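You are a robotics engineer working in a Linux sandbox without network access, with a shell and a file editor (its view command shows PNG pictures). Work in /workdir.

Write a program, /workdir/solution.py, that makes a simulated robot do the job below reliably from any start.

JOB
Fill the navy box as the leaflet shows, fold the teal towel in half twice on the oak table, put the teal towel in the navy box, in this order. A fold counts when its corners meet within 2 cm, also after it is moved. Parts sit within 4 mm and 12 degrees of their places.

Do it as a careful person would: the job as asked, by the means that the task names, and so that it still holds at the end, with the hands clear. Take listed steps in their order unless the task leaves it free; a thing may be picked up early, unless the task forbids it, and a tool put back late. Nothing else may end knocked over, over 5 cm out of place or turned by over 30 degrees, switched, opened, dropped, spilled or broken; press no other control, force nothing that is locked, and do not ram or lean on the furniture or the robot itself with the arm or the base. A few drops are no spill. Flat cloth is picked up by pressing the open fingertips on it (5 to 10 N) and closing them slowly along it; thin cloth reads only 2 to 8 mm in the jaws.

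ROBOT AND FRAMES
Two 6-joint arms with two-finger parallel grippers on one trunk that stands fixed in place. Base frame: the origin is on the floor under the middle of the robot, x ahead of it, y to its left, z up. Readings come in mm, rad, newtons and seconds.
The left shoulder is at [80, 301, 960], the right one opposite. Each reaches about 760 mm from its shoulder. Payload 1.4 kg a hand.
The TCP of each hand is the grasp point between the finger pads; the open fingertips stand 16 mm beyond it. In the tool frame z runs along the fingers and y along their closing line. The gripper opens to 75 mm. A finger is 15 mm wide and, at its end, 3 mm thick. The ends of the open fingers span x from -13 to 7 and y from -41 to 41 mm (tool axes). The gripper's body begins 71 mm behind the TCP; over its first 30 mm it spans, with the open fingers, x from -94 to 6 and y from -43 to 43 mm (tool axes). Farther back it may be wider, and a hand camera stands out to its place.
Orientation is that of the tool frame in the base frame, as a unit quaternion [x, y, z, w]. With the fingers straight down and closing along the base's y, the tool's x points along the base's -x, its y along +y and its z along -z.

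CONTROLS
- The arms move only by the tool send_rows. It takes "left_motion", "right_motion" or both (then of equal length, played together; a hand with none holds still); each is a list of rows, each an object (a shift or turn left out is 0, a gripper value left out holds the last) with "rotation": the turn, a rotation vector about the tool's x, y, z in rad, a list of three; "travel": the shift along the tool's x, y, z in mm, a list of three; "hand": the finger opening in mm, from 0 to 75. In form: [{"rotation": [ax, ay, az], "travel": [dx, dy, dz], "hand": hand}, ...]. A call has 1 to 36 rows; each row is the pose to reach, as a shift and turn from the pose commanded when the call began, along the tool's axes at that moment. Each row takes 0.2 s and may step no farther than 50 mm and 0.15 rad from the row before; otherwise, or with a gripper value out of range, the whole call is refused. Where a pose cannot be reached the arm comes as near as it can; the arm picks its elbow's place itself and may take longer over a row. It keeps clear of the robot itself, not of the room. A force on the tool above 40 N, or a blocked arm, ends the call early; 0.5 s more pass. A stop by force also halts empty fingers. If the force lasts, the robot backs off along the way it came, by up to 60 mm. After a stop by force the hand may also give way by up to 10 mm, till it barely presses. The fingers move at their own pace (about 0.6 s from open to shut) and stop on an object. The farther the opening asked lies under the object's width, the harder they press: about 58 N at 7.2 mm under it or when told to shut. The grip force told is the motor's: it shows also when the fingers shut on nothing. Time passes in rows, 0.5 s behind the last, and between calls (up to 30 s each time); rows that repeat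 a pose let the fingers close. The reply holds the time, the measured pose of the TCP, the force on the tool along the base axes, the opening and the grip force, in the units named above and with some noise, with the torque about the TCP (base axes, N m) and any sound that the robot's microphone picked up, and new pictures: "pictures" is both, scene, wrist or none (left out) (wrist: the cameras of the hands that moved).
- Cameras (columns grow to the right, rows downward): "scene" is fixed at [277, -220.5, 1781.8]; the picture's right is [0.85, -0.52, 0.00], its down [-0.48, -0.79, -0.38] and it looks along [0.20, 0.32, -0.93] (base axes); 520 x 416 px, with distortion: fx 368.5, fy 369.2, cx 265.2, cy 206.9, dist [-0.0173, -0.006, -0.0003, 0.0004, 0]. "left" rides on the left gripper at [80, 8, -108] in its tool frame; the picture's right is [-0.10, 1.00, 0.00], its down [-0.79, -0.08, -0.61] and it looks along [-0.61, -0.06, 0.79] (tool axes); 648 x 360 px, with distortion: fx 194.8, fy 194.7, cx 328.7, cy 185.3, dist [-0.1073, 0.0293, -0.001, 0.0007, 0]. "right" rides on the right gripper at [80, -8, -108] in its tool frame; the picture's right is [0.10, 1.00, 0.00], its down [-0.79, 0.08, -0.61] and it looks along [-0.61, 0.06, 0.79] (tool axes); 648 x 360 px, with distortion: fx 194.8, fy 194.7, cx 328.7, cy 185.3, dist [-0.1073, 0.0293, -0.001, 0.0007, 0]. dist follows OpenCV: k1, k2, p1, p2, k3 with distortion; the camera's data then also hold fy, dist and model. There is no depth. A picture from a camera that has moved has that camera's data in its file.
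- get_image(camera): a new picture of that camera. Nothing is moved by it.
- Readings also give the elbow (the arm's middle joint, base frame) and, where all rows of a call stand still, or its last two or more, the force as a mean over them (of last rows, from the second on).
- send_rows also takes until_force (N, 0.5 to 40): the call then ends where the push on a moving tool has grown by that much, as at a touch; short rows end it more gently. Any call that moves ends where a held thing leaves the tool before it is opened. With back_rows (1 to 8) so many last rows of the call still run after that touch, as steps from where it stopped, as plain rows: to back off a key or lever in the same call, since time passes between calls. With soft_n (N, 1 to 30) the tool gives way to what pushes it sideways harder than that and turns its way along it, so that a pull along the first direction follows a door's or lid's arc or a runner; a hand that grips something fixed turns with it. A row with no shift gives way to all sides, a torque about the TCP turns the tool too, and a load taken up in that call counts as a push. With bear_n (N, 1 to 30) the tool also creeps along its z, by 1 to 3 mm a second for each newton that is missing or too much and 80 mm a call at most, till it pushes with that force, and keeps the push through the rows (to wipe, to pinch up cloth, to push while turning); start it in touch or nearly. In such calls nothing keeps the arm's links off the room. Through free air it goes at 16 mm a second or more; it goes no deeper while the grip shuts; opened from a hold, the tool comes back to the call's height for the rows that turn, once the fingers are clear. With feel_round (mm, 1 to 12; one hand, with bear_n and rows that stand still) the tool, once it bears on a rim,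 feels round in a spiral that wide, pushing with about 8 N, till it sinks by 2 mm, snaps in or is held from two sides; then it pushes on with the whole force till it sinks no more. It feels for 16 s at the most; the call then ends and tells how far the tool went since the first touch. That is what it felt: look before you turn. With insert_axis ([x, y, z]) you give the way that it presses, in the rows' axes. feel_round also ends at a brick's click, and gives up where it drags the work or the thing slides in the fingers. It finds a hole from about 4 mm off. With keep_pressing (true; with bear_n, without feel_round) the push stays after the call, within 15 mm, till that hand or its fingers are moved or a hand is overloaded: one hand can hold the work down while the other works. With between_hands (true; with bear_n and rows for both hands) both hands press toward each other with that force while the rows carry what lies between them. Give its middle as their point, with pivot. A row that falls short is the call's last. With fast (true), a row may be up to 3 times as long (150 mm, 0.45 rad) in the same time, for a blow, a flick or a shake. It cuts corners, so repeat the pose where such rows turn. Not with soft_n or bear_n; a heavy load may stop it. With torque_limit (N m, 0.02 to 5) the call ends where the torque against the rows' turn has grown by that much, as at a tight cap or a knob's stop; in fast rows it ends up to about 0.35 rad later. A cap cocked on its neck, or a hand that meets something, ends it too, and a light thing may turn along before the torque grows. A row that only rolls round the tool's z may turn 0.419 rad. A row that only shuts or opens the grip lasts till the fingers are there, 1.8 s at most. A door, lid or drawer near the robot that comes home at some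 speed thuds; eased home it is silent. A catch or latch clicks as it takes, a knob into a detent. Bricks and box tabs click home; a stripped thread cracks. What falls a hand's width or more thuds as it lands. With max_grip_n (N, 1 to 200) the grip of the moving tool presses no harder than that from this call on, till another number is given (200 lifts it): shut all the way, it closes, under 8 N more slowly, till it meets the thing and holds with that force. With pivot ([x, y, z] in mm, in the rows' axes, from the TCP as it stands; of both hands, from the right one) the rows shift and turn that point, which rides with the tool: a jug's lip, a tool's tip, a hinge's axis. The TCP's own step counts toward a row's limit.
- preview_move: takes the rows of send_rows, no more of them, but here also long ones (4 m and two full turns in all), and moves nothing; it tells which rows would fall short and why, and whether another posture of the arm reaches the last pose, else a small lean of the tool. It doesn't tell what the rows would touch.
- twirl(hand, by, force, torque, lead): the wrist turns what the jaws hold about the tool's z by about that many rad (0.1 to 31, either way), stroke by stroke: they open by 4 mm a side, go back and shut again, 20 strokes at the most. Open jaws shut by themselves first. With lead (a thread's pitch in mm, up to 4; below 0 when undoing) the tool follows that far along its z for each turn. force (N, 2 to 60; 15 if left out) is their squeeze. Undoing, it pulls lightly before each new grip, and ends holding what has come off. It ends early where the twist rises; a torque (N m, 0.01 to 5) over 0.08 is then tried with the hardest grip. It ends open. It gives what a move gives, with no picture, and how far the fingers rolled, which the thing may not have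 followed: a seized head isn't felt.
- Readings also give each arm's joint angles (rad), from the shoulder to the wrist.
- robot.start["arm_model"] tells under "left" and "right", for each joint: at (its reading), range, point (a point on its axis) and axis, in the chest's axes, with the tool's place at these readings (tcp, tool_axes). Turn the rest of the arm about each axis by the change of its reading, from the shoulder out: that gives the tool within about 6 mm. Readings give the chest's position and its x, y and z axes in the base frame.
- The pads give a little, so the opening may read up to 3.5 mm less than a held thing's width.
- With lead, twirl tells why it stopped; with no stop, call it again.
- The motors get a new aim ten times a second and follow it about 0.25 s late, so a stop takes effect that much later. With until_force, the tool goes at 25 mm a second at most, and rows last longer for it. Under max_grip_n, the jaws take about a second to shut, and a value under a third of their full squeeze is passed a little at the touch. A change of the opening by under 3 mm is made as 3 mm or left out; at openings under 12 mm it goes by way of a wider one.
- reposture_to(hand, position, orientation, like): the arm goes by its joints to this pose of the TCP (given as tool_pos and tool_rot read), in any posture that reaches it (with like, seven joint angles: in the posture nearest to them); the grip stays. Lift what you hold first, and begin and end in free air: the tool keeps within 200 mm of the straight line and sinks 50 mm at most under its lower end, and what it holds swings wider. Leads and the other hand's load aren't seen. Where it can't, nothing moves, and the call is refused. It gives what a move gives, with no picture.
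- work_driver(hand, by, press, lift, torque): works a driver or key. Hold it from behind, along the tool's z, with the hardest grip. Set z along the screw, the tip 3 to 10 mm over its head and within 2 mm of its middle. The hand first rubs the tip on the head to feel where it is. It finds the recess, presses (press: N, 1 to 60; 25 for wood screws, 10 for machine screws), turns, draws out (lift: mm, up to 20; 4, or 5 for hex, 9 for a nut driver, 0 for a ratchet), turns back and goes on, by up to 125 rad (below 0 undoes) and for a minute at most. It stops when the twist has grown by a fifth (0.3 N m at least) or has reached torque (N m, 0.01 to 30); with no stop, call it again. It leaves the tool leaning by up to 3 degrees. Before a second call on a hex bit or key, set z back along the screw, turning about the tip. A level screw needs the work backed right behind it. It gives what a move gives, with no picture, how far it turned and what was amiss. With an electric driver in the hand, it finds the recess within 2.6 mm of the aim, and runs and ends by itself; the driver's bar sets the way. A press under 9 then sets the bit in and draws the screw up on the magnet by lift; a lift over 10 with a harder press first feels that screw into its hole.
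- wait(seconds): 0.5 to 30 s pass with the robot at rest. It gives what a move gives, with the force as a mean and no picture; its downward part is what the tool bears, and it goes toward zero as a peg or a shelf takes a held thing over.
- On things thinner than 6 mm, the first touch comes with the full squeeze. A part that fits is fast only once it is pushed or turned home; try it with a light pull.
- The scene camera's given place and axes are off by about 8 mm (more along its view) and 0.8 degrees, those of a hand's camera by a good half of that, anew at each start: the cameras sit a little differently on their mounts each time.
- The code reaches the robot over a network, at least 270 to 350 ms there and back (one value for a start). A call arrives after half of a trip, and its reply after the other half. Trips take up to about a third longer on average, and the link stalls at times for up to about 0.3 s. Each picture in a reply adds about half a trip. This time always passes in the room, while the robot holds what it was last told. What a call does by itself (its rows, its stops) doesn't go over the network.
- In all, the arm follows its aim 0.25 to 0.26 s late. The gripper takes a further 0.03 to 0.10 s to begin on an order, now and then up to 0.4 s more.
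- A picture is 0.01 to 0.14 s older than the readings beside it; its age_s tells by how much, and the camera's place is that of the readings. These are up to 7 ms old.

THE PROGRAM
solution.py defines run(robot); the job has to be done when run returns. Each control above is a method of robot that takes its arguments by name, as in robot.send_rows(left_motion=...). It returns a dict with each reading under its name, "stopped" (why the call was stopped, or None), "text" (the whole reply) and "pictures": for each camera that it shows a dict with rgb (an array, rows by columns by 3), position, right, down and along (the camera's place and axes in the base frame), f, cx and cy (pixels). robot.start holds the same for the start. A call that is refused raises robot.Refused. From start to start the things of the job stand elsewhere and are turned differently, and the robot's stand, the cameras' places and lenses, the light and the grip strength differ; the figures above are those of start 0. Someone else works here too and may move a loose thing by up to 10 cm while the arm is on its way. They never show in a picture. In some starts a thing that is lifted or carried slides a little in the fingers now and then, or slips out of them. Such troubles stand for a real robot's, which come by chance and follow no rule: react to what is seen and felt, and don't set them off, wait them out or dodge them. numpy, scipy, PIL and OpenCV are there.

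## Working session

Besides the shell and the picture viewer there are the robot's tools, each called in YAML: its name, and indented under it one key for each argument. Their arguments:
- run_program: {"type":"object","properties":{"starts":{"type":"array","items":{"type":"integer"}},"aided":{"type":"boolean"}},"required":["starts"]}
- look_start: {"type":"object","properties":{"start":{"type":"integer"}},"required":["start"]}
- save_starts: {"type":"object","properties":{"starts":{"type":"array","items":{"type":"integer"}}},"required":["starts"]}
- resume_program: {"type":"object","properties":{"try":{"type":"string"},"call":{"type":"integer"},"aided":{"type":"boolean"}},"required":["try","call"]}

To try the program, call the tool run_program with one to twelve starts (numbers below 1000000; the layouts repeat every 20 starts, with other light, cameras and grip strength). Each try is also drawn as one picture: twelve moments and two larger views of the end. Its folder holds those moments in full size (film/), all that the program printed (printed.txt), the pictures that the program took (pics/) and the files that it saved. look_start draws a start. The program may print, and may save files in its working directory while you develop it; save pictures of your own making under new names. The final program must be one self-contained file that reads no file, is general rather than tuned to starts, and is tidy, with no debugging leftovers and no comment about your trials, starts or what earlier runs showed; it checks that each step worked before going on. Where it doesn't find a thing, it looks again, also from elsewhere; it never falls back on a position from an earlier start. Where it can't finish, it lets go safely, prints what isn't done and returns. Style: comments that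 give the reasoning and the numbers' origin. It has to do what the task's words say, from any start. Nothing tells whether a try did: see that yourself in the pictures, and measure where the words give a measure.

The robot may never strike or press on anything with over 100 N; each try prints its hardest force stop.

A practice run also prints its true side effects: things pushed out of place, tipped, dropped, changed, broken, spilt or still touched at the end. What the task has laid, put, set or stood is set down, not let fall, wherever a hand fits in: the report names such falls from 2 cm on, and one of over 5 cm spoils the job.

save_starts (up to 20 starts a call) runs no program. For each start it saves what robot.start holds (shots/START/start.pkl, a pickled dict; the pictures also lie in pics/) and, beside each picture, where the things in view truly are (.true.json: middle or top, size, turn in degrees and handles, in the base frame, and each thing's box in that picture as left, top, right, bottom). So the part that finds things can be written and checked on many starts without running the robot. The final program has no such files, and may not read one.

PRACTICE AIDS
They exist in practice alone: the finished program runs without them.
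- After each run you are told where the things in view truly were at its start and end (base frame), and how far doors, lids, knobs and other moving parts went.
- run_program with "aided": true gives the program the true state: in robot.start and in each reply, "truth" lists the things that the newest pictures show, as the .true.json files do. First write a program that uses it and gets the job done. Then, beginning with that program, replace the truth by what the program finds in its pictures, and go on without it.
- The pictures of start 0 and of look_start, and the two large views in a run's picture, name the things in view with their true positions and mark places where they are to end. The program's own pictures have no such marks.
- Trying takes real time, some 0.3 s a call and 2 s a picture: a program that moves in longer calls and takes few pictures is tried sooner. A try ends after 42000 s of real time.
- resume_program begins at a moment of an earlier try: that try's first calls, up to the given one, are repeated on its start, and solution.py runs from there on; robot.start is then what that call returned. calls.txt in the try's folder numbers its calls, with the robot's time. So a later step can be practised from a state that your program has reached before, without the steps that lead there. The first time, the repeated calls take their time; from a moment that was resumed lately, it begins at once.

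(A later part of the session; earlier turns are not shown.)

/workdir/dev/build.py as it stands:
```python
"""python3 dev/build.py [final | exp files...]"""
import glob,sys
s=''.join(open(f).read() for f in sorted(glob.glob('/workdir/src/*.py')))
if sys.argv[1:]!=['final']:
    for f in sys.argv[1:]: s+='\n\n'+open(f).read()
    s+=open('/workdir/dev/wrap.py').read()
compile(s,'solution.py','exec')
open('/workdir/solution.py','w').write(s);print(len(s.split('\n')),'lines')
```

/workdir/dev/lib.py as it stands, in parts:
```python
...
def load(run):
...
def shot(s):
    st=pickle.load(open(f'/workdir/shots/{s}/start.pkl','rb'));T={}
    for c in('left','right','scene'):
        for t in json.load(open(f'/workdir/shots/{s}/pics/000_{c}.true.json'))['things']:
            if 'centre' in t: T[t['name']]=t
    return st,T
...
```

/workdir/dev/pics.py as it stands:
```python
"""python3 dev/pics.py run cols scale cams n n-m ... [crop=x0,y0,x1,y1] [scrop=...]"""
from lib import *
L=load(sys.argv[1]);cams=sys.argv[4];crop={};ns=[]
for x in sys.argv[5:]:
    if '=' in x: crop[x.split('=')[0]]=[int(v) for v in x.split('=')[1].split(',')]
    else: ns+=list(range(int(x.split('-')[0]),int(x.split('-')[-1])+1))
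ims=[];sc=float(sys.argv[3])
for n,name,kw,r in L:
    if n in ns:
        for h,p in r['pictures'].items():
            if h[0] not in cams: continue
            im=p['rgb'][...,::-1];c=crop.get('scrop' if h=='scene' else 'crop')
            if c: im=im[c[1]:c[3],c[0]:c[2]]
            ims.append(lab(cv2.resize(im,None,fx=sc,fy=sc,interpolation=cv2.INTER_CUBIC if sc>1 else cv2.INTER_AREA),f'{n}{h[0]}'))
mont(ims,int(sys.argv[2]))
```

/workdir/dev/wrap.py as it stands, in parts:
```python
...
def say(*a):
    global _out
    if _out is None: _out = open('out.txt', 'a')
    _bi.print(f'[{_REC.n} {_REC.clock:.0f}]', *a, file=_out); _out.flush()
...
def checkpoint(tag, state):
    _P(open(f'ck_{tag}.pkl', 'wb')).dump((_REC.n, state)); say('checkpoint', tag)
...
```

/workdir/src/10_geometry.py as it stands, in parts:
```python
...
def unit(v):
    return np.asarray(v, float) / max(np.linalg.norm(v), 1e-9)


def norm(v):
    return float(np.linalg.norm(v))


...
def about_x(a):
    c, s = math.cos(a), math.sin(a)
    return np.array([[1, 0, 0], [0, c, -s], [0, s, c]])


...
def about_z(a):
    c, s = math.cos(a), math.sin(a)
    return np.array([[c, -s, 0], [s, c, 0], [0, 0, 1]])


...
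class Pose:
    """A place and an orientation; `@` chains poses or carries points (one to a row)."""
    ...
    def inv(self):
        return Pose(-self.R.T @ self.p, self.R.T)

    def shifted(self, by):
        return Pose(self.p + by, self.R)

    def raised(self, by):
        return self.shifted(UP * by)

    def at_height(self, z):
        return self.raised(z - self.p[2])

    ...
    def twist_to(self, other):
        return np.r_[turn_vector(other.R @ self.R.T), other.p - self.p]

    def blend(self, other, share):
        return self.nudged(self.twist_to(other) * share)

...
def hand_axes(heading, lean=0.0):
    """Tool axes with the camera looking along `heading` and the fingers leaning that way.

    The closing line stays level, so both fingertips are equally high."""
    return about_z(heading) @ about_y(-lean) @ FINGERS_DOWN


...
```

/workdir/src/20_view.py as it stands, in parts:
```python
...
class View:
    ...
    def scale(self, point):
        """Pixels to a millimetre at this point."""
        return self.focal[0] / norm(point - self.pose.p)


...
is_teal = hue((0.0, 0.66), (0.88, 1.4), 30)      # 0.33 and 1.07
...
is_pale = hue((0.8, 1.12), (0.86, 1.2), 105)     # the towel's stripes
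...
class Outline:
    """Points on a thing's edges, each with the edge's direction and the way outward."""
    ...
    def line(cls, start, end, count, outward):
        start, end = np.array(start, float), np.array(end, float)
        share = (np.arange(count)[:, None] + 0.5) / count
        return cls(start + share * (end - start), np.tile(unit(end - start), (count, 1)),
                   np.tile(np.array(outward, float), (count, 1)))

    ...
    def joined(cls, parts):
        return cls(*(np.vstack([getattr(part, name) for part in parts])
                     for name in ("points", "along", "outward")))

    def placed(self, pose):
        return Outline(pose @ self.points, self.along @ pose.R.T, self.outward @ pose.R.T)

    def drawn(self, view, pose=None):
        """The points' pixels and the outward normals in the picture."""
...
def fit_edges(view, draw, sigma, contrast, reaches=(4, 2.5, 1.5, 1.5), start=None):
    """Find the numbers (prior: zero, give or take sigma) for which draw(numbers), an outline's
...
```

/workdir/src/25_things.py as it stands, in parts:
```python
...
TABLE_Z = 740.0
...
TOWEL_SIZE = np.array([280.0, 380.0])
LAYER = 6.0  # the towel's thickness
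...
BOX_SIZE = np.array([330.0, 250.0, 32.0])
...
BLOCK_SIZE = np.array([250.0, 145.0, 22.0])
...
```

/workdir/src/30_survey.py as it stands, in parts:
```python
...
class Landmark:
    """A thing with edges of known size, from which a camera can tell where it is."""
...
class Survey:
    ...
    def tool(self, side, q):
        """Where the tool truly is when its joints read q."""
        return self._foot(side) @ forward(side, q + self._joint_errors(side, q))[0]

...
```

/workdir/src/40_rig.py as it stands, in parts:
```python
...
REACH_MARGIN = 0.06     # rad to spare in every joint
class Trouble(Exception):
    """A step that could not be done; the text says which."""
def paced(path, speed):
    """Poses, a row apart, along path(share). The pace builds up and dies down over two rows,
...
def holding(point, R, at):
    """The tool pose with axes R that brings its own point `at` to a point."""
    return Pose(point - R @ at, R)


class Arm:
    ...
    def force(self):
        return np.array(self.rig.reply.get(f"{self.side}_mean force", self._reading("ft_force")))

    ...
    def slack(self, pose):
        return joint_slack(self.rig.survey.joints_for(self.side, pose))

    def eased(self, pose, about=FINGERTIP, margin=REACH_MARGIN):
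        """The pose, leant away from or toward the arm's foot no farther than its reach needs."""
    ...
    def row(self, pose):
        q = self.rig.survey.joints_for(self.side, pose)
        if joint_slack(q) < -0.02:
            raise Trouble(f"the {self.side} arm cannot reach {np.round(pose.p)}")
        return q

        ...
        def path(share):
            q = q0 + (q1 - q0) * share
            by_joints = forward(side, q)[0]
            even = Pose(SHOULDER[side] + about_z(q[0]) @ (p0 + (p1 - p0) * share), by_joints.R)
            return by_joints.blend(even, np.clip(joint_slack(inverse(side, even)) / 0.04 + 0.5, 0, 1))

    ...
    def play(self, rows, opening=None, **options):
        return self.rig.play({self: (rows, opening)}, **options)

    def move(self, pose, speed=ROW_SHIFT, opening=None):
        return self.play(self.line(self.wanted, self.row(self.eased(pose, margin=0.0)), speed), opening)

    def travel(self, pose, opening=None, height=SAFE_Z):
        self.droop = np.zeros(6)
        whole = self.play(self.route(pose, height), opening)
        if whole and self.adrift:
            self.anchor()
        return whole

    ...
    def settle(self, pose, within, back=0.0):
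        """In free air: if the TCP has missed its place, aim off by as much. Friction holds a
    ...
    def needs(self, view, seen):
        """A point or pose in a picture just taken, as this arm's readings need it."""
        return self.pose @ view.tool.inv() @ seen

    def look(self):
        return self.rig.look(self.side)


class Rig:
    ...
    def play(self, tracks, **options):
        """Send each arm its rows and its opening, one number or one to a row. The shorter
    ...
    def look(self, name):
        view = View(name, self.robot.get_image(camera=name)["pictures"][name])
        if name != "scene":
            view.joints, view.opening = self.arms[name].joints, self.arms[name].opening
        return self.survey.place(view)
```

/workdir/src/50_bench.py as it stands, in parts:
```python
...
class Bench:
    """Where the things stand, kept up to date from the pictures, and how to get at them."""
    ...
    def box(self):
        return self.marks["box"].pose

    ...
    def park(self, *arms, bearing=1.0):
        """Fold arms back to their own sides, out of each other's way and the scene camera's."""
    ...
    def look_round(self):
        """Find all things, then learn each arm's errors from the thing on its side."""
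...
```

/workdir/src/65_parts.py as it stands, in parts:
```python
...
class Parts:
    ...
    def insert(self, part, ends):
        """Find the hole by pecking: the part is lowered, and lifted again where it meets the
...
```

```bash
cd /workdir && cat > dev/x.py <<'E'
from lib import *
for s in range(20):
    T={}
    for ss in (s,s+20): T.update(shot(ss)[1])
    t=T.get('teal towel');b=T.get('navy box');k=T.get('wooden stock block');l=[v for n,v in T.items() if 'leaflet' in n]
    C=np.array(t['own_corners'])[:,:2]
    print(s,'towel x',C[:,0].min(),C[:,0].max(),'y',C[:,1].min(),C[:,1].max(),'box',b and b['centre'][:2],'blk',k and k['centre'][:2],'leaf',[x['centre'][:2] for x in l])
print(T['navy box'],l)
E
python3 dev/x.py
```

```text
0 towel x 357.0 638.0 y -141.0 252.0 box [550.0, -285.0] blk [491.0, 372.0] leaf []
1 towel x 379.0 662.0 y -53.0 335.0 box [500.0, -235.0] blk [475.0, 432.0] leaf []
2 towel x 230.0 523.0 y -109.0 292.0 box [400.0, -285.0] blk [458.0, 356.0] leaf []
3 towel x 322.0 620.0 y -109.0 275.0 box [500.0, -285.0] blk [457.0, 370.0] leaf []
4 towel x 207.0 510.0 y -76.0 311.0 box [400.0, -235.0] blk [407.0, 414.0] leaf [[702.0, 101.0]]
5 towel x 384.0 663.0 y -184.0 207.0 box [500.0, -335.0] blk [475.0, 332.0] leaf []
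6 towel x 360.0 659.0 y -194.0 212.0 box [500.0, -335.0] blk [475.0, 332.0] leaf []
7 towel x 282.0 580.0 y -538.0 -132.0 box [450.0, -685.0] blk [384.0, -30.0] leaf []
8 towel x 352.0 651.0 y -101.0 284.0 box [450.0, -285.0] blk [421.0, 379.0] leaf []
9 towel x 248.0 555.0 y -64.0 326.0 box [450.0, -235.0] blk [429.0, 411.0] leaf []
10 towel x 409.0 698.0 y -160.0 240.0 box [500.0, -335.0] blk [458.0, 324.0] leaf []
11 towel x 307.0 586.0 y -140.0 251.0 box [450.0, -285.0] blk [425.0, 382.0] leaf []
12 towel x 326.0 605.0 y -95.0 296.0 box [450.0, -235.0] blk [418.0, 413.0] leaf []
13 towel x 404.0 713.0 y -123.0 269.0 box [500.0, -285.0] blk [452.0, 369.0] leaf []
14 towel x 360.0 647.0 y -118.0 267.0 box [450.0, -285.0] blk [425.0, 382.0] leaf []
15 towel x 287.0 568.0 y -50.0 339.0 box [400.0, -235.0] blk [375.0, 432.0] leaf [[690.0, 87.0]]
16 towel x 328.0 609.0 y -137.0 252.0 box [450.0, -285.0] blk [425.0, 382.0] leaf []
17 towel x 428.0 715.0 y -130.0 267.0 box [550.0, -285.0] blk [545.0, 360.0] leaf []
18 towel x 301.0 626.0 y -178.0 224.0 box [500.0, -335.0] blk [475.0, 332.0] leaf []
19 towel x 238.0 531.0 y -49.0 332.0 box [400.0, -235.0] blk [334.0, 425.0] leaf []
{'name': 'navy box', 'centre': [400.0, -235.0, 757.0], 'size': [250.0, 330.0, 34.0], 'yaw': -90.0, 'tilt': 0, 'foot_top_z': [740.0, 774.0], 'box': [350, 119, 462, 251]} []
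```

```bash
cd /workdir && python3 - <<'E'
import sys;sys.path.insert(0,'dev')
from lib import *
for r in('013','015','019','020'):
    try: L=load(r);print(r,[(n,''.join(h[0] for h in x['pictures'])) for n,_,_,x in L if x['pictures']])
    except Exception as e: print(r,e)
E
cat runs/019_start3/out.txt | cut -c1-170 | tail -22; cat runs/020_start3/out.txt | cut -c1-170 | tail -14
```

```text
013 [(0, 'l'), (31, 's'), (43, 'l'), (44, 's'), (46, 'l'), (47, 's'), (49, 'l'), (50, 's'), (52, 'l'), (53, 's'), (55, 'l'), (56, 's'), (58, 'l'), (59, 's'), (61, 'l'), (62, 's'), (64, 'l'), (65, 's'), (67, 'l'), (69, 'l'), (70, 's')]
015 [(0, 's'), (57, 'l'), (63, 'l'), (65, 'l'), (69, 'l'), (73, 'l'), (75, 'l'), (79, 'l'), (83, 'l'), (85, 'l'), (89, 'l'), (95, 'l'), (97, 'l'), (101, 'l'), (105, 'l'), (107, 'l'), (111, 'l'), (115, 'l'), (117, 'l'), (121, 'l'), (127, 'l'), (129, 'l'), (133, 'l')]
019 [(0, 's'), (54, 's'), (61, 'l'), (63, 'l'), (64, 's'), (66, 'l'), (67, 's'), (69, 'l'), (70, 's'), (72, 'l'), (73, 's'), (75, 'l'), (77, 'l'), (79, 'l'), (81, 's')]
020 [(0, 's'), (73, 'l'), (75, 'l'), (77, 'l'), (79, 's'), (81, 'r'), (89, 'r'), (91, 'r'), (92, 's'), (94, 'r'), (95, 's'), (97, 'r'), (98, 's'), (100, 'r'), (101, 's'), (103, 'r'), (104, 's'), (106, 'r'), (108, 'r'), (110, 's')]
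[54 101]    towel  [[372, 244, 749], [351, -117, 749], [346, -124, 743], [375, 256, 743]] 0.53 762.0
[54 101] W 365.25512467391144
[60 111] F 8.4 zi 747.3 zo 741.3 stops 0 w 8.6 F 8.4
[64 115]    towel (np.float64(97.37829478818169), np.float64(109.57371437340616), 14) [[383, 190, 862], [350, -109, 749], [345, -115, 743], [395, 191, 853]] 0.41 877.0
[64 115]  p [425.95 146.98 869.61] aim-read [ 0.71 -0.49  0.12  1.84  1.7   2.98] F [ 0.   0.8 -1.2] T [-0.12, -0.05, -0.06] w 7.8 41.9
[67 119]    towel (np.float64(245.44028437855738), np.float64(121.2320854028323), 12) [[369, 43, 876], [350, -109, 749], [345, -115, 743], [382, 45, 865]] 0.28 891.0
[67 119]  p [414.06   0.33 886.27] aim-read [ 0.76 -0.33  0.14  2.97  0.16 -1.79] F [-1.7  1.1 -0.4] T [-0.15, 0.03, -0.02] w 7.8 41.7
[70 123]    towel (np.float64(331.25512467391144), 30, 12) [[357, -50, 786], [350, -109, 749], [345, -115, 743], [368, -46, 771]] 0.25 799.0
[70 123]  p [409.78 -85.65 795.8 ] aim-read [ 0.56 -0.26  0.09  1.06  0.55 -2.53] F [-2.2  2.8  1.2] T [-0.08, 0.0, -0.02] w 7.4 41.5
[70 123] checkpoint f2held
[73 126]    towel (np.float64(331.25512467391144), 16, 12) [[356, -60, 789], [350, -109, 749], [345, -115, 743], [372, -50, 772]] 0.25 793.0
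[73 126]  p [411.93 -89.44 786.15] aim-read [ 1.17  0.27  0.1  -1.09  4.38 -6.89] F [-2.2  2.3  0.7] T [-0.06, 0.01, -0.01] w 7.4 41.6
[75 128]    towel open [[345, -122, 785], [350, -110, 749], [346, -115, 743], [358, -114, 786]] 0.26 791.0
[77 131]    towel wipe [[343, -146, 755], [350, -117, 748], [346, -122, 743], [352, -132, 764]] 0.28 779.0
[81 137]    towel  [[343, -146, 754], [350, -117, 748], [346, -122, 743], [352, -132, 765]] 0.28 779.0
[81 137] checkpoint f2
[81 137] real 110
[92 155]  p [406.79 -75.74 875.73] aim-read [-0.76 -0.52 -0.01  1.19 -1.69  2.74] F [ 0.4 -0.8 -1.8] T [0.25, -0.06, 0.0] w 7.0 55.0
[95 158]    towel [429. -49. 953.   0.  25.  10.] [[377, -88, 985], [371, -84, 948], [373, -91, 944], [363, -55, 985]] 0.11 988.0
[95 158]  p [427.32 -53.31 969.17] aim-read [-1.38 -0.34  0.59  0.24 -2.73 -0.27] F [-1.3 -1.  -2.2] T [0.24, -0.02, -0.02] w 7.0 54.9
[95 158] checkpoint hang
[98 162]    towel [ 551. -190.  953.    0.   30.   10.] [[493, -227, 978], [488, -221, 941], [490, -228, 938], [481, -192, 976]] 0.11 986.0
[98 162]  p [ 547.27 -193.22  965.31] aim-read [-0.94 -1.06  0.41  0.9  -3.68  3.76] F [2.3 0.7 1. ] T [0.17, 0.03, -0.09] w 7.0 54.9
[101 166]    towel [ 551. -245.  869.    0.   25.   12.] [[496, -285, 901], [487, -275, 869], [487, -279, 863], [484, -250, 903]] 0.16 906.0
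[101 166]  p [ 547.6  -250.39  885.58] aim-read [-0.69 -0.35  0.55  2.09 -2.1  -0.74] F [-1.4  0.8 -0.1] T [0.17, -0.03, -0.08] w 7.0 55.1
[104 171]    towel [ 551. -338.  776.    0.   22.   15.] [[492, -373, 807], [483, -354, 778], [482, -353, 771], [487, -348, 813]] 0.25 813.0
[104 171]  p [ 548.02 -343.03  793.27] aim-read [-0.36 -0.67  0.49  2.52 -3.37 -1.72] F [-0.4  0.4  0.6] T [0.03, 0.03, -0.1] w 7.0 54.9
[106 173]    towel open [[481, -388, 753], [479, -358, 754], [479, -356, 749], [481, -372, 771]] 0.28 786.0
[108 176]    towel up [[479, -388, 752], [479, -358, 754], [479, -356, 749], [481, -373, 771]] 0.28 783.0
[110 179]    towel  [[479, -388, 752], [479, -358, 754], [479, -356, 749], [481, -373, 771]] 0.28 783.0
[110 179] real 165
```

```bash
cd /workdir && python3 dev/pics.py 019 3 1.0 l 61 66 69 72 75 79 crop=130,60,530,360 && cp view/a.png view/b.png && python3 dev/pics.py 020 3 1.0 r 81 89 94 103 106 108 crop=130,60,530,360
```

```text
(no output)
```

View /workdir/view/b.png

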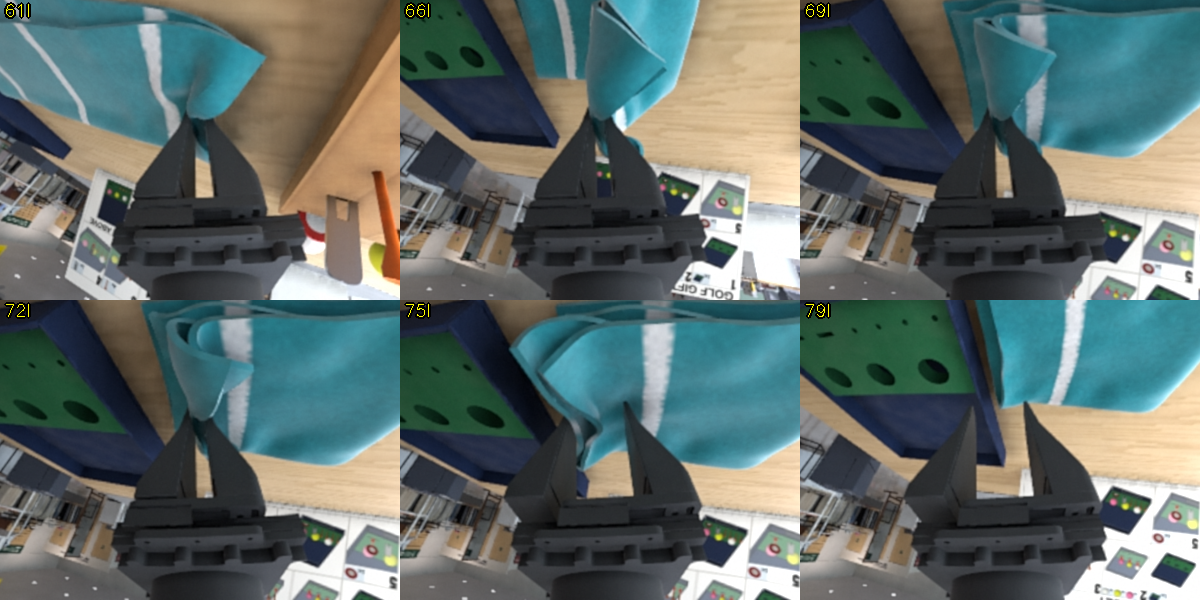

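View /workdir/view/a.png

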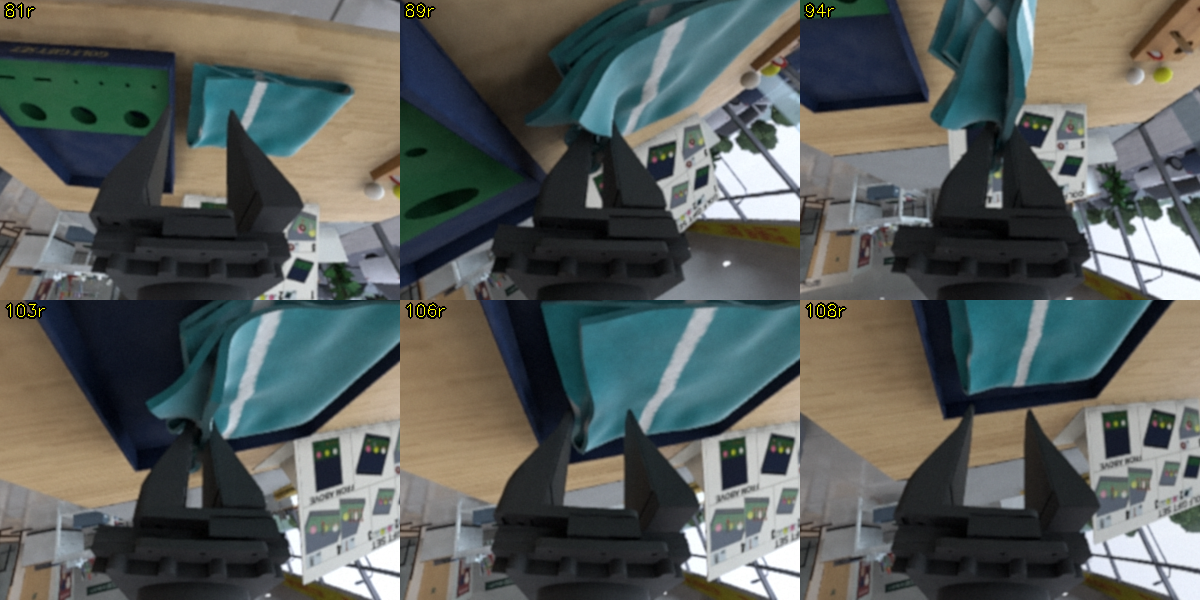

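```bash
cd /workdir && cat > src/75_cloth.py <<'E'


# ---------------------------------------------------------------- seeing and holding cloth

def rim_of_cloth(inner, outer):
    """Green less 0.9 of red is zero on wood, lit or shaded, so shadows make no edge."""
    step = (inner - outer) @ [-0.9, 1.0, 0.0]
    return step * 2, is_teal(inner) & ~is_teal(outer) & ~is_pale(outer) & (step > 10)


def cloth_corner(view, frame, corner, reach):
    """A corner of the towel's outline, or None. It is sought within reach of `corner`, which is
    given in a frame that has the towel round its origin."""
    signs = np.sign(corner[:2])

    def draw(values):
        """The two edges up to 7 cm from the corner; values are its shift and their turns."""
        tip = corner + [values[0], values[1], 0]
        edges = []
        for axis, angle in enumerate(values[2:]):
            along, out = (about_z(angle)[:, k] * signs[k] for k in (axis, 1 - axis))
            edges.append(Outline.line(tip - along * 6, tip - along * 70, 24, out))
        return Outline.joined(edges).placed(frame).drawn(view)

    pixels = reach * view.scale(frame @ corner)
    fit = fit_edges(view, draw, [reach, reach, 0.08, 0.08], rim_of_cloth, (pixels, pixels / 2, 4, 2))
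    if fit.used.reshape(2, -1).sum(1).min() < 5:
        return None
    return frame @ (corner + [fit.values[0], fit.values[1], 0])


def through(poses):
    """A path through these poses."""
    def path(share):
        k = min(int(share * (len(poses) - 1)), len(poses) - 2)
        return poses[k].blend(poses[k + 1], share * (len(poses) - 1) - k)
    return path


class Pinch:
    """One hand's hold on an edge of the towel. The inner finger presses on the cloth and stands
    still, so that the rest lies as it lay, while the outer one sweeps the edge up to it.
    The hand is placed by a spot: a level pose at the inner fingertip, facing as the camera does."""

    # By the number of layers: the opening, how far in the inner finger stands, the push (N) and
    # the steepest tilt. The hand tilts so that the outer finger is on the table, below them all.
    WAYS = {1: (40.0, 36.0, 7.0, 0.07), 2: (44.0, 34.0, 9.0, 0.38), 4: (52.0, 42.0, 10.0, 0.52)}
    STIFFNESS = 0.7  # N for each mm that the aim lies beyond a touch

    def __init__(self, arm, inward, layers, lean=0.26):
        self.arm, self.inward, self.lean = arm, inward, lean  # inward: 1 or -1, along the spot's y
        self.opening, self.bite, self.push, self.steepest = self.WAYS[layers]
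        self.step = max(1.0, layers * LAYER / 2)  # a finger squeezes the layers to half their height
        self.level = TABLE_Z + max(4.0, self.step + 1)
        self.width = 2.0 * layers

    def finger(self, opening):
        """The inner fingertip's lowest corner, in the tool's frame."""
        return np.array([6.0, self.inward * opening / 2, 16.0])

    def pose(self, spot, tilt=0.0, opening=None):
        R = spot.R @ about_x(self.inward * tilt) @ hand_axes(0, self.lean)
        return holding(spot.p, R, self.finger(opening or self.width))

    def astride(self, spot, opening):
        return self.pose(spot, min(math.asin(min(self.step / opening, 1)), self.steepest), opening)

    def reaches(self, spot):
        """Choose the least lean with which the arm gets to a spot; tells whether there is one."""
        for self.lean in np.arange(0.26, 0.7, 0.06):
            poses = self.astride(spot, self.opening), self.astride(spot, 6), self.pose(spot.raised(50))
            if min(map(self.arm.slack, poses)) > REACH_MARGIN:
                return True
        return False

    def hover(self, spot):
        if not self.reaches(spot):
            raise Trouble("the towel lies out of reach")
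        self.arm.travel(self.arm.eased(self.astride(spot, self.opening).raised(70)), self.opening)
        return self.arm.look()

    def held(self):
        return 1.4 < self.arm.opening < self.width + 8

    def take(self, spot):
        """Come down on the spot, press and close. Tells whether the cloth is in the jaws."""
        arm, start = self.arm, self.astride(spot, self.opening)
        arm.move(start.raised(42), 20)
        arm.settle(start.raised(42), 1.5, 9)
        arm.move(start.raised(-3), 10)
        for _ in range(2):
            if arm.force[2] < self.push - 1.2:
                arm.droop[5] -= (self.push - arm.force[2]) / self.STIFFNESS
                arm.play([arm.wanted] * 2)
        # Fingers that have stopped high stand on something else, and must not close.
        if arm.pose.p[2] < start.p[2] + 9:
            droop = arm.droop
            # The robot stops if the cloth slips a little as it bunches up; then go on closing.
            for _ in range(3):
                openings = list(np.arange(arm.opening - 4, 3, -4)) + [0, 0]
                arm.droop = droop
                if arm.play([arm.row(self.astride(spot, max(opening, 6)).raised(-3)) for opening in openings],
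                            openings, max_grip_n=200):
                    break
        arm.droop = np.zeros(6)
        return self.held()

    def rows(self, spots, tilts=0.0):
        arm = self.arm
        return [arm.row(arm.eased(self.pose(spot, tilt), self.finger(self.width), 0.02))
                for spot, tilt in zip(spots, np.broadcast_to(tilts, len(spots)))]

    def release(self, side=1):
        """A track that opens the jaws by moving one finger alone: the outer, or the inner (-1)."""
        arm = self.arm
        start, widths = arm.rig.survey.tool(arm.side, arm.wanted), np.arange(1, 5) * self.opening / 4
        away = unit(start.R[:, 1] * [1, 1, 0]) * -self.inward * side
        return [arm.row(start.shifted(away * width / 2)) for width in widths], list(widths + self.width)
E
cat > src/80_towel.py <<'E'


# ---------------------------------------------------------------- folding the towel

class Folder:
    """Folds the towel and lays it in the bay. Its frames have x away from the robot."""

    HEM = 12.0  # how far from the near edge a corner is pinched
    # The hands' way (ahead, up) from where the hanging towel's foot is to land. They lay the foot
    # down, feed the cloth out away from the robot, and bring their own edge back over it.
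    LAY_DOWN = [(-20, 285), (-20, 262), (10, 242), (55, 205), (125, 140), (140, 125), (120, 115), (85, 80)]
    SHEAR = 4.0

    def __init__(self, bench):
        self.bench, self.rig = bench, bench.rig
        self.frame = bench.towel

    def bed(self):
        """Where the once folded towel's near edge is to lie: square to the box, midway between
        box and block, and no nearer than the box's wall, which is sure to be on the table."""
        bench = self.bench
        corners = bench.box.inv() @ (bench.block @ (BLOCK_SIZE * [[0.5, -0.5, 0], [-0.5, -0.5, 0]]))
        y = (BOX_SIZE[1] / 2 + corners[:, 1].min()) / 2
        return Pose(bench.box @ [-BOX_SIZE[0] / 2, y, 0], about_z(bench.box.yaw)).at_height(TABLE_Z)

    def take_corners(self, pinches):
        bench, spots = self.bench, []
        for pinch in pinches:
            corner = np.r_[TOWEL_SIZE * [-0.5, -0.5 * pinch.inward], LAYER / 2]
            inset = np.array([self.HEM, pinch.inward * pinch.bite, 0])
            spot = Pose(bench.towel @ (corner + inset), bench.towel.R).at_height(pinch.level)
            view = pinch.hover(spot)
            seen = cloth_corner(view, bench.towel, corner, 30)
            say('corner', seen, tc())
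            spot = Pose(pinch.arm.needs(view, seen) + spot.R @ inset, spot.R).at_height(pinch.level)
            ok = pinch.take(spot)
            say('take', ok, pinch.arm.opening, pinch.lean, pinch.arm.force, pinch.arm.pose @ pinch.finger(3) - spot.p)
            spots.append(spot)
        return spots

    def together(self, pinches, span, middles, speed):
        """Move both hands as one, `span` apart, their middle going through these poses."""
        way = paced(through(middles), speed)
        return self.rig.play({pinch.arm: (pinch.rows([middle @ Pose([0, -pinch.inward * span / 2, 0])
                                                      for middle in way]), 0) for pinch in pinches})

    def first_fold(self):
        pinches = [Pinch(self.rig.left, -1, 1), Pinch(self.rig.right, 1, 1)]
        spots = self.take_corners(pinches)
        start, bed = spots[0].blend(spots[1], 0.5), self.bed().at_height(pinches[0].level)
        across = spots[0].p - spots[1].p
        start = Pose(start.p, about_z(math.atan2(-across[0], across[1])))
        span = norm(across) + 4
        lifts = [start @ Pose([x, 0, z]) for x, z in ((0, 0), (0, 30), (40, 120), (90, 200), (70, 262))]
        lays = [bed @ Pose([x, 0, z]) for x, z in self.LAY_DOWN]
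        self.together(pinches, span, lifts + [lifts[-1].blend(lays[0], 0.5).at_height(lays[0].p[2]), lays[0]], 28)
        say('hang', [p.arm.opening for p in pinches])
        self.together(pinches, span, lays, 14)
        ends = []
        for pinch in pinches:
            view = pinch.arm.look()
            frame = (bed @ Pose([95, 0, 0])).at_height(TABLE_Z)
            seen = cloth_corner(view, frame, np.array([-70, -pinch.inward * TOWEL_SIZE[1] / 2, LAYER / 2]), 36)
            say('foot', seen, tc())
            ends.append(pinch.arm.needs(view, seen))
        across = ends[0] - ends[1]
        foot = Pose((ends[0] + ends[1]) / 2, about_z(math.atan2(-across[0], across[1]))).at_height(bed.p[2])
        goal = foot @ Pose([self.HEM + 4, -self.SHEAR, 0])
        self.together(pinches, span, [lays[-1], lays[-1].blend(goal, 0.7).at_height(bed.p[2] + 45),
                                      goal.raised(15), goal.raised(9)], 8)
        say('at', [goal.inv() @ (p.arm.pose @ p.finger(3)) for p in pinches], span / 2)
        checkpoint('f1held', (self, pinches))
        for pinch in pinches:
            pinch.arm.look()
        say('held', tc(foot))
        self.rig.play({pinch.arm: pinch.release() for pinch in pinches})
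        self.rig.play({pinch.arm: (pinch.arm.line(pinch.arm.wanted, pinch.arm.row(pinch.arm.eased(
            pinch.arm.pose.raised(80))), 15), None) for pinch in pinches})
        self.frame = (foot @ Pose([70, 0, 0])).at_height(TABLE_Z)
        for pinch in pinches:
            pinch.arm.look()
        say('fold1', tc(foot))
E
cat > exp/t0.py <<'E'
def truec():
    t=_REC.truth.get('teal towel');return None if not t else np.array(t[0]['own_corners'])
def tc(frame=None):
    C=truec()
    if C is None: return ''
    if frame is not None: C=Pose(frame.p*[1,1,0]+[0,0,740],frame.R).inv()@C
    return str(np.round(C).astype(int).tolist()).replace(' ','')+f" top{_REC.truth['teal towel'][0]['top_z']-740:.0f}"
E
cat > exp/t1.py <<'E'
def run(robot):
    bench=Bench(robot);bench.look_round();checkpoint('look',bench)
    say('box',bench.box.p,_REC.truth['navy box'][0]['centre'])
    f=Folder(bench);f.first_fold();bench.park();bench.rig.look('scene');checkpoint('f1',f)
E
cat > dev/x.py <<'E'
from lib import *
class R0: 
    start=shot(0)[0]
for s in range(20):
    T={}
    for ss in (s,s+20): T.update(shot(ss)[1])
    b=Bench(R0);C=np.array(T['teal towel']['own_corners']);e=C[0]-C[1]
    C=C[np.argsort(C[:,0])];n=C[:2][np.argsort(-C[:2,1])];e=n[0]-n[1]
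    b.towel=Pose(np.r_[C.mean(0)[:2],740],about_z(math.atan2(-e[0],e[1])))
    k=T['wooden stock block']
    b.marks={'box':Landmark(None,Pose(np.r_[T['navy box']['centre'][:2],740])),'block':Landmark(None,Pose(np.r_[k['centre'][:2],740],about_z(math.radians((k['yaw']+45)%90-45))))}
    f=Folder(b);bed=f.bed();o=[]
    for p in [Pinch(b.rig.left, -1, 1), Pinch(b.rig.right, 1, 1)]:
        spot=Pose(b.towel@[-128,-p.inward*154,4],b.towel.R);ok=p.reaches(spot)
        sp=[bed@Pose([x,-p.inward*156,z+4]) for x,z in f.LAY_DOWN+[(30,9)]]
        ex=[np.degrees(norm(p.pose(x).twist_to(p.arm.eased(p.pose(x),p.finger(2),.02))[:3])).round() if p.arm.slack(p.arm.eased(p.pose(x),p.finger(2),.02))>0 else 'X' for x in sp]
        o.append(f"{ok} {p.lean:.2f} {' '.join(str(x).split('.')[0] for x in ex)}")
    print(s,bed.p[:2].round(),'gap',round(bed.p[1]-190-b.box.p[1]-125),o)
E
python3 dev/x.py
```

```text
0 [385.  69.] gap 39 ['True 0.26 0 0 0 0 0 0 0 0 0', 'True 0.26 0 0 0 0 0 0 0 0 0']
1 [335. 125.] gap 45 ['True 0.26 0 0 0 0 0 0 0 0 0', 'True 0.26 0 0 0 0 0 0 0 0 0']
2 [235.  60.] gap 30 ['True 0.26 0 0 0 0 0 0 0 0 0', 'True 0.26 0 0 0 0 0 0 0 0 0']
3 [335.  67.] gap 37 ['True 0.26 0 0 0 0 0 0 0 0 0', 'True 0.26 0 0 0 0 0 0 0 0 0']
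4 [235. 107.] gap 27 ['True 0.26 0 0 0 0 0 0 0 0 0', 'True 0.26 0 0 0 0 0 0 0 0 0']
5 [335.  25.] gap 45 ['True 0.26 0 0 0 0 0 0 0 0 0', 'True 0.26 0 0 0 0 0 0 0 0 0']
6 [335.  25.] gap 45 ['True 0.26 0 0 0 0 0 0 0 0 0', 'True 0.26 0 0 0 0 0 0 0 0 0']
7 [ 285. -333.] gap 37 ['True 0.44 17 14 14 13 13 14 10 6 0', 'True 0.26 0 0 0 0 0 0 0 0 0']
8 [285.  73.] gap 43 ['True 0.26 0 0 0 0 0 0 0 0 0', 'True 0.26 0 0 0 0 0 0 0 0 0']
9 [285. 112.] gap 32 ['True 0.26 0 0 0 0 0 0 0 0 0', 'True 0.26 0 0 0 0 0 0 0 0 0']
10 [335.  19.] gap 39 ['True 0.26 0 0 0 0 0 0 0 0 0', 'True 0.26 0 0 0 0 0 0 0 0 0']
11 [285.  75.] gap 45 ['True 0.26 0 0 0 0 0 0 0 0 0', 'True 0.26 0 0 0 0 0 0 0 0 0']
12 [285. 110.] gap 30 ['True 0.26 0 0 0 0 0 0 0 0 0', 'True 0.26 0 0 0 0 0 0 0 0 0']
13 [335.  65.] gap 35 ['True 0.26 0 0 0 0 0 0 0 0 0', 'True 0.26 0 0 0 0 0 0 0 0 0']
14 [285.  75.] gap 45 ['True 0.26 0 0 0 0 0 0 0 0 0', 'True 0.26 0 0 0 0 0 0 0 0 0']
15 [235. 125.] gap 45 ['True 0.26 0 0 0 0 0 0 0 0 0', 'True 0.26 0 0 0 0 0 0 0 0 0']
16 [285.  75.] gap 45 ['True 0.26 0 0 0 0 0 0 0 0 0', 'True 0.26 0 0 0 0 0 0 0 0 0']
17 [385.  58.] gap 28 ['True 0.26 0 0 0 0 0 0 0 0 0', 'True 0.26 0 0 0 0 0 0 0 0 0']
18 [335.  25.] gap 45 ['True 0.26 0 0 0 0 0 0 0 0 0', 'True 0.26 0 0 0 0 0 0 0 0 0']
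19 [235. 118.] gap 38 ['True 0.26 0 0 0 0 0 0 0 0 0', 'True 0.26 0 0 0 0 0 0 0 0 0']
```

```bash
cd /workdir
python3 dev/build.py exp/t0.py exp/t1.py
```

```text
2048 lines
```

run_program:
  starts: [3,7,17]
  aided: true

```text
start 3: the program ran to its end; ended at 104 s after 46 calls; force stops 0; side effects: giftset towel is still touched; picture: runs/030_start3/film.png
truly, at the start (base frame, mm): white gift ball middle [634.0, 341.0, 761.0], turned -126.0 degrees; yellow gift ball middle [635.0, 433.0, 761.0], turned 81.0 degrees; pink gift ball middle [538.0, 486.0, 761.0], turned 173.0 degrees; orange golf tee middle [349.0, 337.0, 781.0], turned -92.0 degrees; orange golf tee middle [384.0, 337.0, 781.0], turned -92.0 degrees; orange golf tee middle [420.0, 335.0, 781.0], turned -92.0 degrees; orange golf tee middle [456.0, 334.0, 781.0], turned -92.0 degrees; silver pitch repairer middle [504.0, 331.0, 782.0], turned -92.0 degrees; red ball marker middle [554.0, 329.0, 766.0], turned -92.0 degrees; teal towel middle [476.0, 81.0, 743.0], its own corners [[322.0, 271.0, 743.0], [342.0, -109.0, 743.0], [620.0, -105.0, 743.0], [601.0, 275.0, 745.0]], 100% lying open; oak table top [640.0, 50.0, 740.0], turned -90.0 degrees; navy box top [561.0, -285.0, 746.0], turned -90.0 degrees; wooden stock block middle [457.0, 370.0, 751.0], turned -92.0 degrees; navy box middle [500.0, -285.0, 757.0], turned -90.0 degrees
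truly, at the end (base frame, mm): white gift ball middle [634.0, 341.0, 761.0], turned -126.0 degrees; yellow gift ball middle [635.0, 433.0, 761.0], turned 81.0 degrees; pink gift ball middle [538.0, 486.0, 761.0], turned 173.0 degrees; orange golf tee middle [349.0, 337.0, 781.0], turned -92.0 degrees; orange golf tee middle [384.0, 337.0, 781.0], turned -92.0 degrees; orange golf tee middle [420.0, 335.0, 781.0], turned -92.0 degrees; orange golf tee middle [456.0, 334.0, 781.0], turned -92.0 degrees; silver pitch repairer middle [504.0, 331.0, 782.0], turned -92.0 degrees; red ball marker middle [554.0, 329.0, 766.0], turned -92.0 degrees; teal towel middle [423.0, 68.0, 759.0], its own corners [[413.0, 220.0, 822.0], [419.0, -97.0, 810.0], [375.0, -108.0, 743.0], [345.0, 264.0, 743.0]], 57% lying open; oak table top [640.0, 50.0, 740.0], turned -90.0 degrees; navy box top [561.0, -285.0, 746.0], turned -90.0 degrees; wooden stock block middle [457.0, 370.0, 751.0], turned -92.0 degrees; navy box middle [500.0, -285.0, 757.0], turned -90.0 degrees; leaflet middle [855.0, 67.0, 873.0], turned -96.0 degrees
", line 987, in needs
    return self.pose @ view.tool.inv() @ seen
           ~~~~~~~~~~~~~~~~~~~~~~~~~~~~^~~~~~
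  File "solution.py", line 67, in __matmul__
    return np.asarray(other, float) @ self.R.T + self.p
           ~~~~~~~~~~~~~~~~~~~~~~~~~^~~~~~~~~~
ValueError: matmul: Input operand 0 does not have enough dimensions (has 0, gufunc core with signature (n?,k),(k,m?)->(n?,m?) requires 1)

start 7: the program ran to its end; ended at 106 s after 51 calls; force stops 0; side effects: giftset towel is still touched; picture: runs/030_start7/film.png
truly, at the start (base frame, mm): white gift ball middle [679.0, 74.0, 761.0], turned -90.0 degrees; yellow gift ball middle [656.0, -32.0, 761.0], turned 56.0 degrees; pink gift ball middle [439.0, 84.0, 761.0], turned -15.0 degrees; orange golf tee middle [280.0, -72.0, 781.0], turned -88.0 degrees; orange golf tee middle [315.0, -70.0, 781.0], turned -88.0 degrees; orange golf tee middle [351.0, -68.0, 781.0], turned -88.0 degrees; orange golf tee middle [387.0, -67.0, 781.0], turned -88.0 degrees; silver pitch repairer middle [435.0, -65.0, 782.0], turned -88.0 degrees; red ball marker middle [485.0, -63.0, 766.0], turned -88.0 degrees; teal towel middle [435.0, -338.0, 743.0], its own corners [[302.0, -132.0, 743.0], [282.0, -512.0, 743.0], [559.0, -538.0, 743.0], [580.0, -158.0, 745.0]], 100% lying open; oak table top [590.0, -350.0, 740.0], turned -90.0 degrees; navy box top [511.0, -685.0, 746.0], turned -90.0 degrees; wooden stock block middle [384.0, -30.0, 751.0], turned -88.0 degrees
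truly, at the end (base frame, mm): white gift ball middle [679.0, 74.0, 761.0], turned -90.0 degrees; yellow gift ball middle [656.0, -32.0, 761.0], turned 56.0 degrees; pink gift ball middle [439.0, 84.0, 761.0], turned -15.0 degrees; orange golf tee middle [280.0, -72.0, 781.0], turned -88.0 degrees; orange golf tee middle [315.0, -70.0, 781.0], turned -88.0 degrees; orange golf tee middle [351.0, -68.0, 781.0], turned -88.0 degrees; orange golf tee middle [387.0, -67.0, 781.0], turned -88.0 degrees; silver pitch repairer middle [435.0, -65.0, 782.0], turned -88.0 degrees; red ball marker middle [485.0, -63.0, 766.0], turned -88.0 degrees; teal towel middle [430.0, -338.0, 748.0], its own corners [[311.0, -167.0, 744.0], [282.0, -473.0, 794.0], [540.0, -541.0, 743.0], [579.0, -161.0, 745.0]], 97% lying open; oak table top [590.0, -350.0, 740.0], turned -90.0 degrees; navy box top [511.0, -685.0, 746.0], turned -90.0 degrees; wooden stock block middle [384.0, -30.0, 751.0], turned -88.0 degrees; navy box middle [450.0, -685.0, 757.0], turned -90.0 degrees
", line 987, in needs
    return self.pose @ view.tool.inv() @ seen
           ~~~~~~~~~~~~~~~~~~~~~~~~~~~~^~~~~~
  File "solution.py", line 67, in __matmul__
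    return np.asarray(other, float) @ self.R.T + self.p
           ~~~~~~~~~~~~~~~~~~~~~~~~~^~~~~~~~~~
ValueError: matmul: Input operand 0 does not have enough dimensions (has 0, gufunc core with signature (n?,k),(k,m?)->(n?,m?) requires 1)

start 17: the program ran to its end; ended at 127 s after 57 calls; force stops 0; side effects: none; picture: runs/030_start17/film.png
truly, at the start (base frame, mm): white gift ball middle [365.0, 292.0, 761.0], turned -100.0 degrees; yellow gift ball middle [588.0, 487.0, 761.0], turned 61.0 degrees; pink gift ball middle [456.0, 528.0, 761.0], turned -142.0 degrees; orange golf tee middle [443.0, 314.0, 781.0], turned -85.0 degrees; orange golf tee middle [478.0, 318.0, 781.0], turned -85.0 degrees; orange golf tee middle [513.0, 321.0, 781.0], turned -85.0 degrees; orange golf tee middle [549.0, 324.0, 781.0], turned -85.0 degrees; silver pitch repairer middle [597.0, 327.0, 782.0], turned -85.0 degrees; red ball marker middle [647.0, 332.0, 766.0], turned -85.0 degrees; teal towel middle [576.0, 66.0, 743.0], its own corners [[437.0, 267.0, 743.0], [429.0, -113.0, 743.0], [706.0, -129.0, 743.0], [714.0, 251.0, 745.0]], 100% lying open; oak table top [690.0, 50.0, 740.0], turned -90.0 degrees; navy box top [611.0, -285.0, 746.0], turned -90.0 degrees; navy box middle [550.0, -285.0, 757.0], turned -90.0 degrees; wooden stock block middle [545.0, 360.0, 751.0], turned -85.0 degrees
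truly, at the end (base frame, mm): white gift ball middle [365.0, 292.0, 761.0], turned -100.0 degrees; yellow gift ball middle [588.0, 487.0, 761.0], turned 61.0 degrees; pink gift ball middle [456.0, 528.0, 761.0], turned -142.0 degrees; orange golf tee middle [443.0, 314.0, 781.0], turned -85.0 degrees; orange golf tee middle [478.0, 318.0, 781.0], turned -85.0 degrees; orange golf tee middle [513.0, 321.0, 781.0], turned -85.0 degrees; orange golf tee middle [549.0, 324.0, 781.0], turned -85.0 degrees; silver pitch repairer middle [597.0, 327.0, 782.0], turned -85.0 degrees; red ball marker middle [647.0, 332.0, 766.0], turned -85.0 degrees; teal towel middle [484.0, 48.0, 746.0], its own corners [[411.0, 224.0, 749.0], [435.0, -137.0, 749.0], [424.0, -144.0, 743.0], [405.0, 234.0, 743.0]], 54% lying open; oak table top [690.0, 50.0, 740.0], turned -90.0 degrees; navy box top [611.0, -285.0, 746.0], turned -90.0 degrees; wooden stock block middle [545.0, 360.0, 751.0], turned -85.0 degrees; navy box middle [550.0, -285.0, 757.0], turned -90.0 degrees
```

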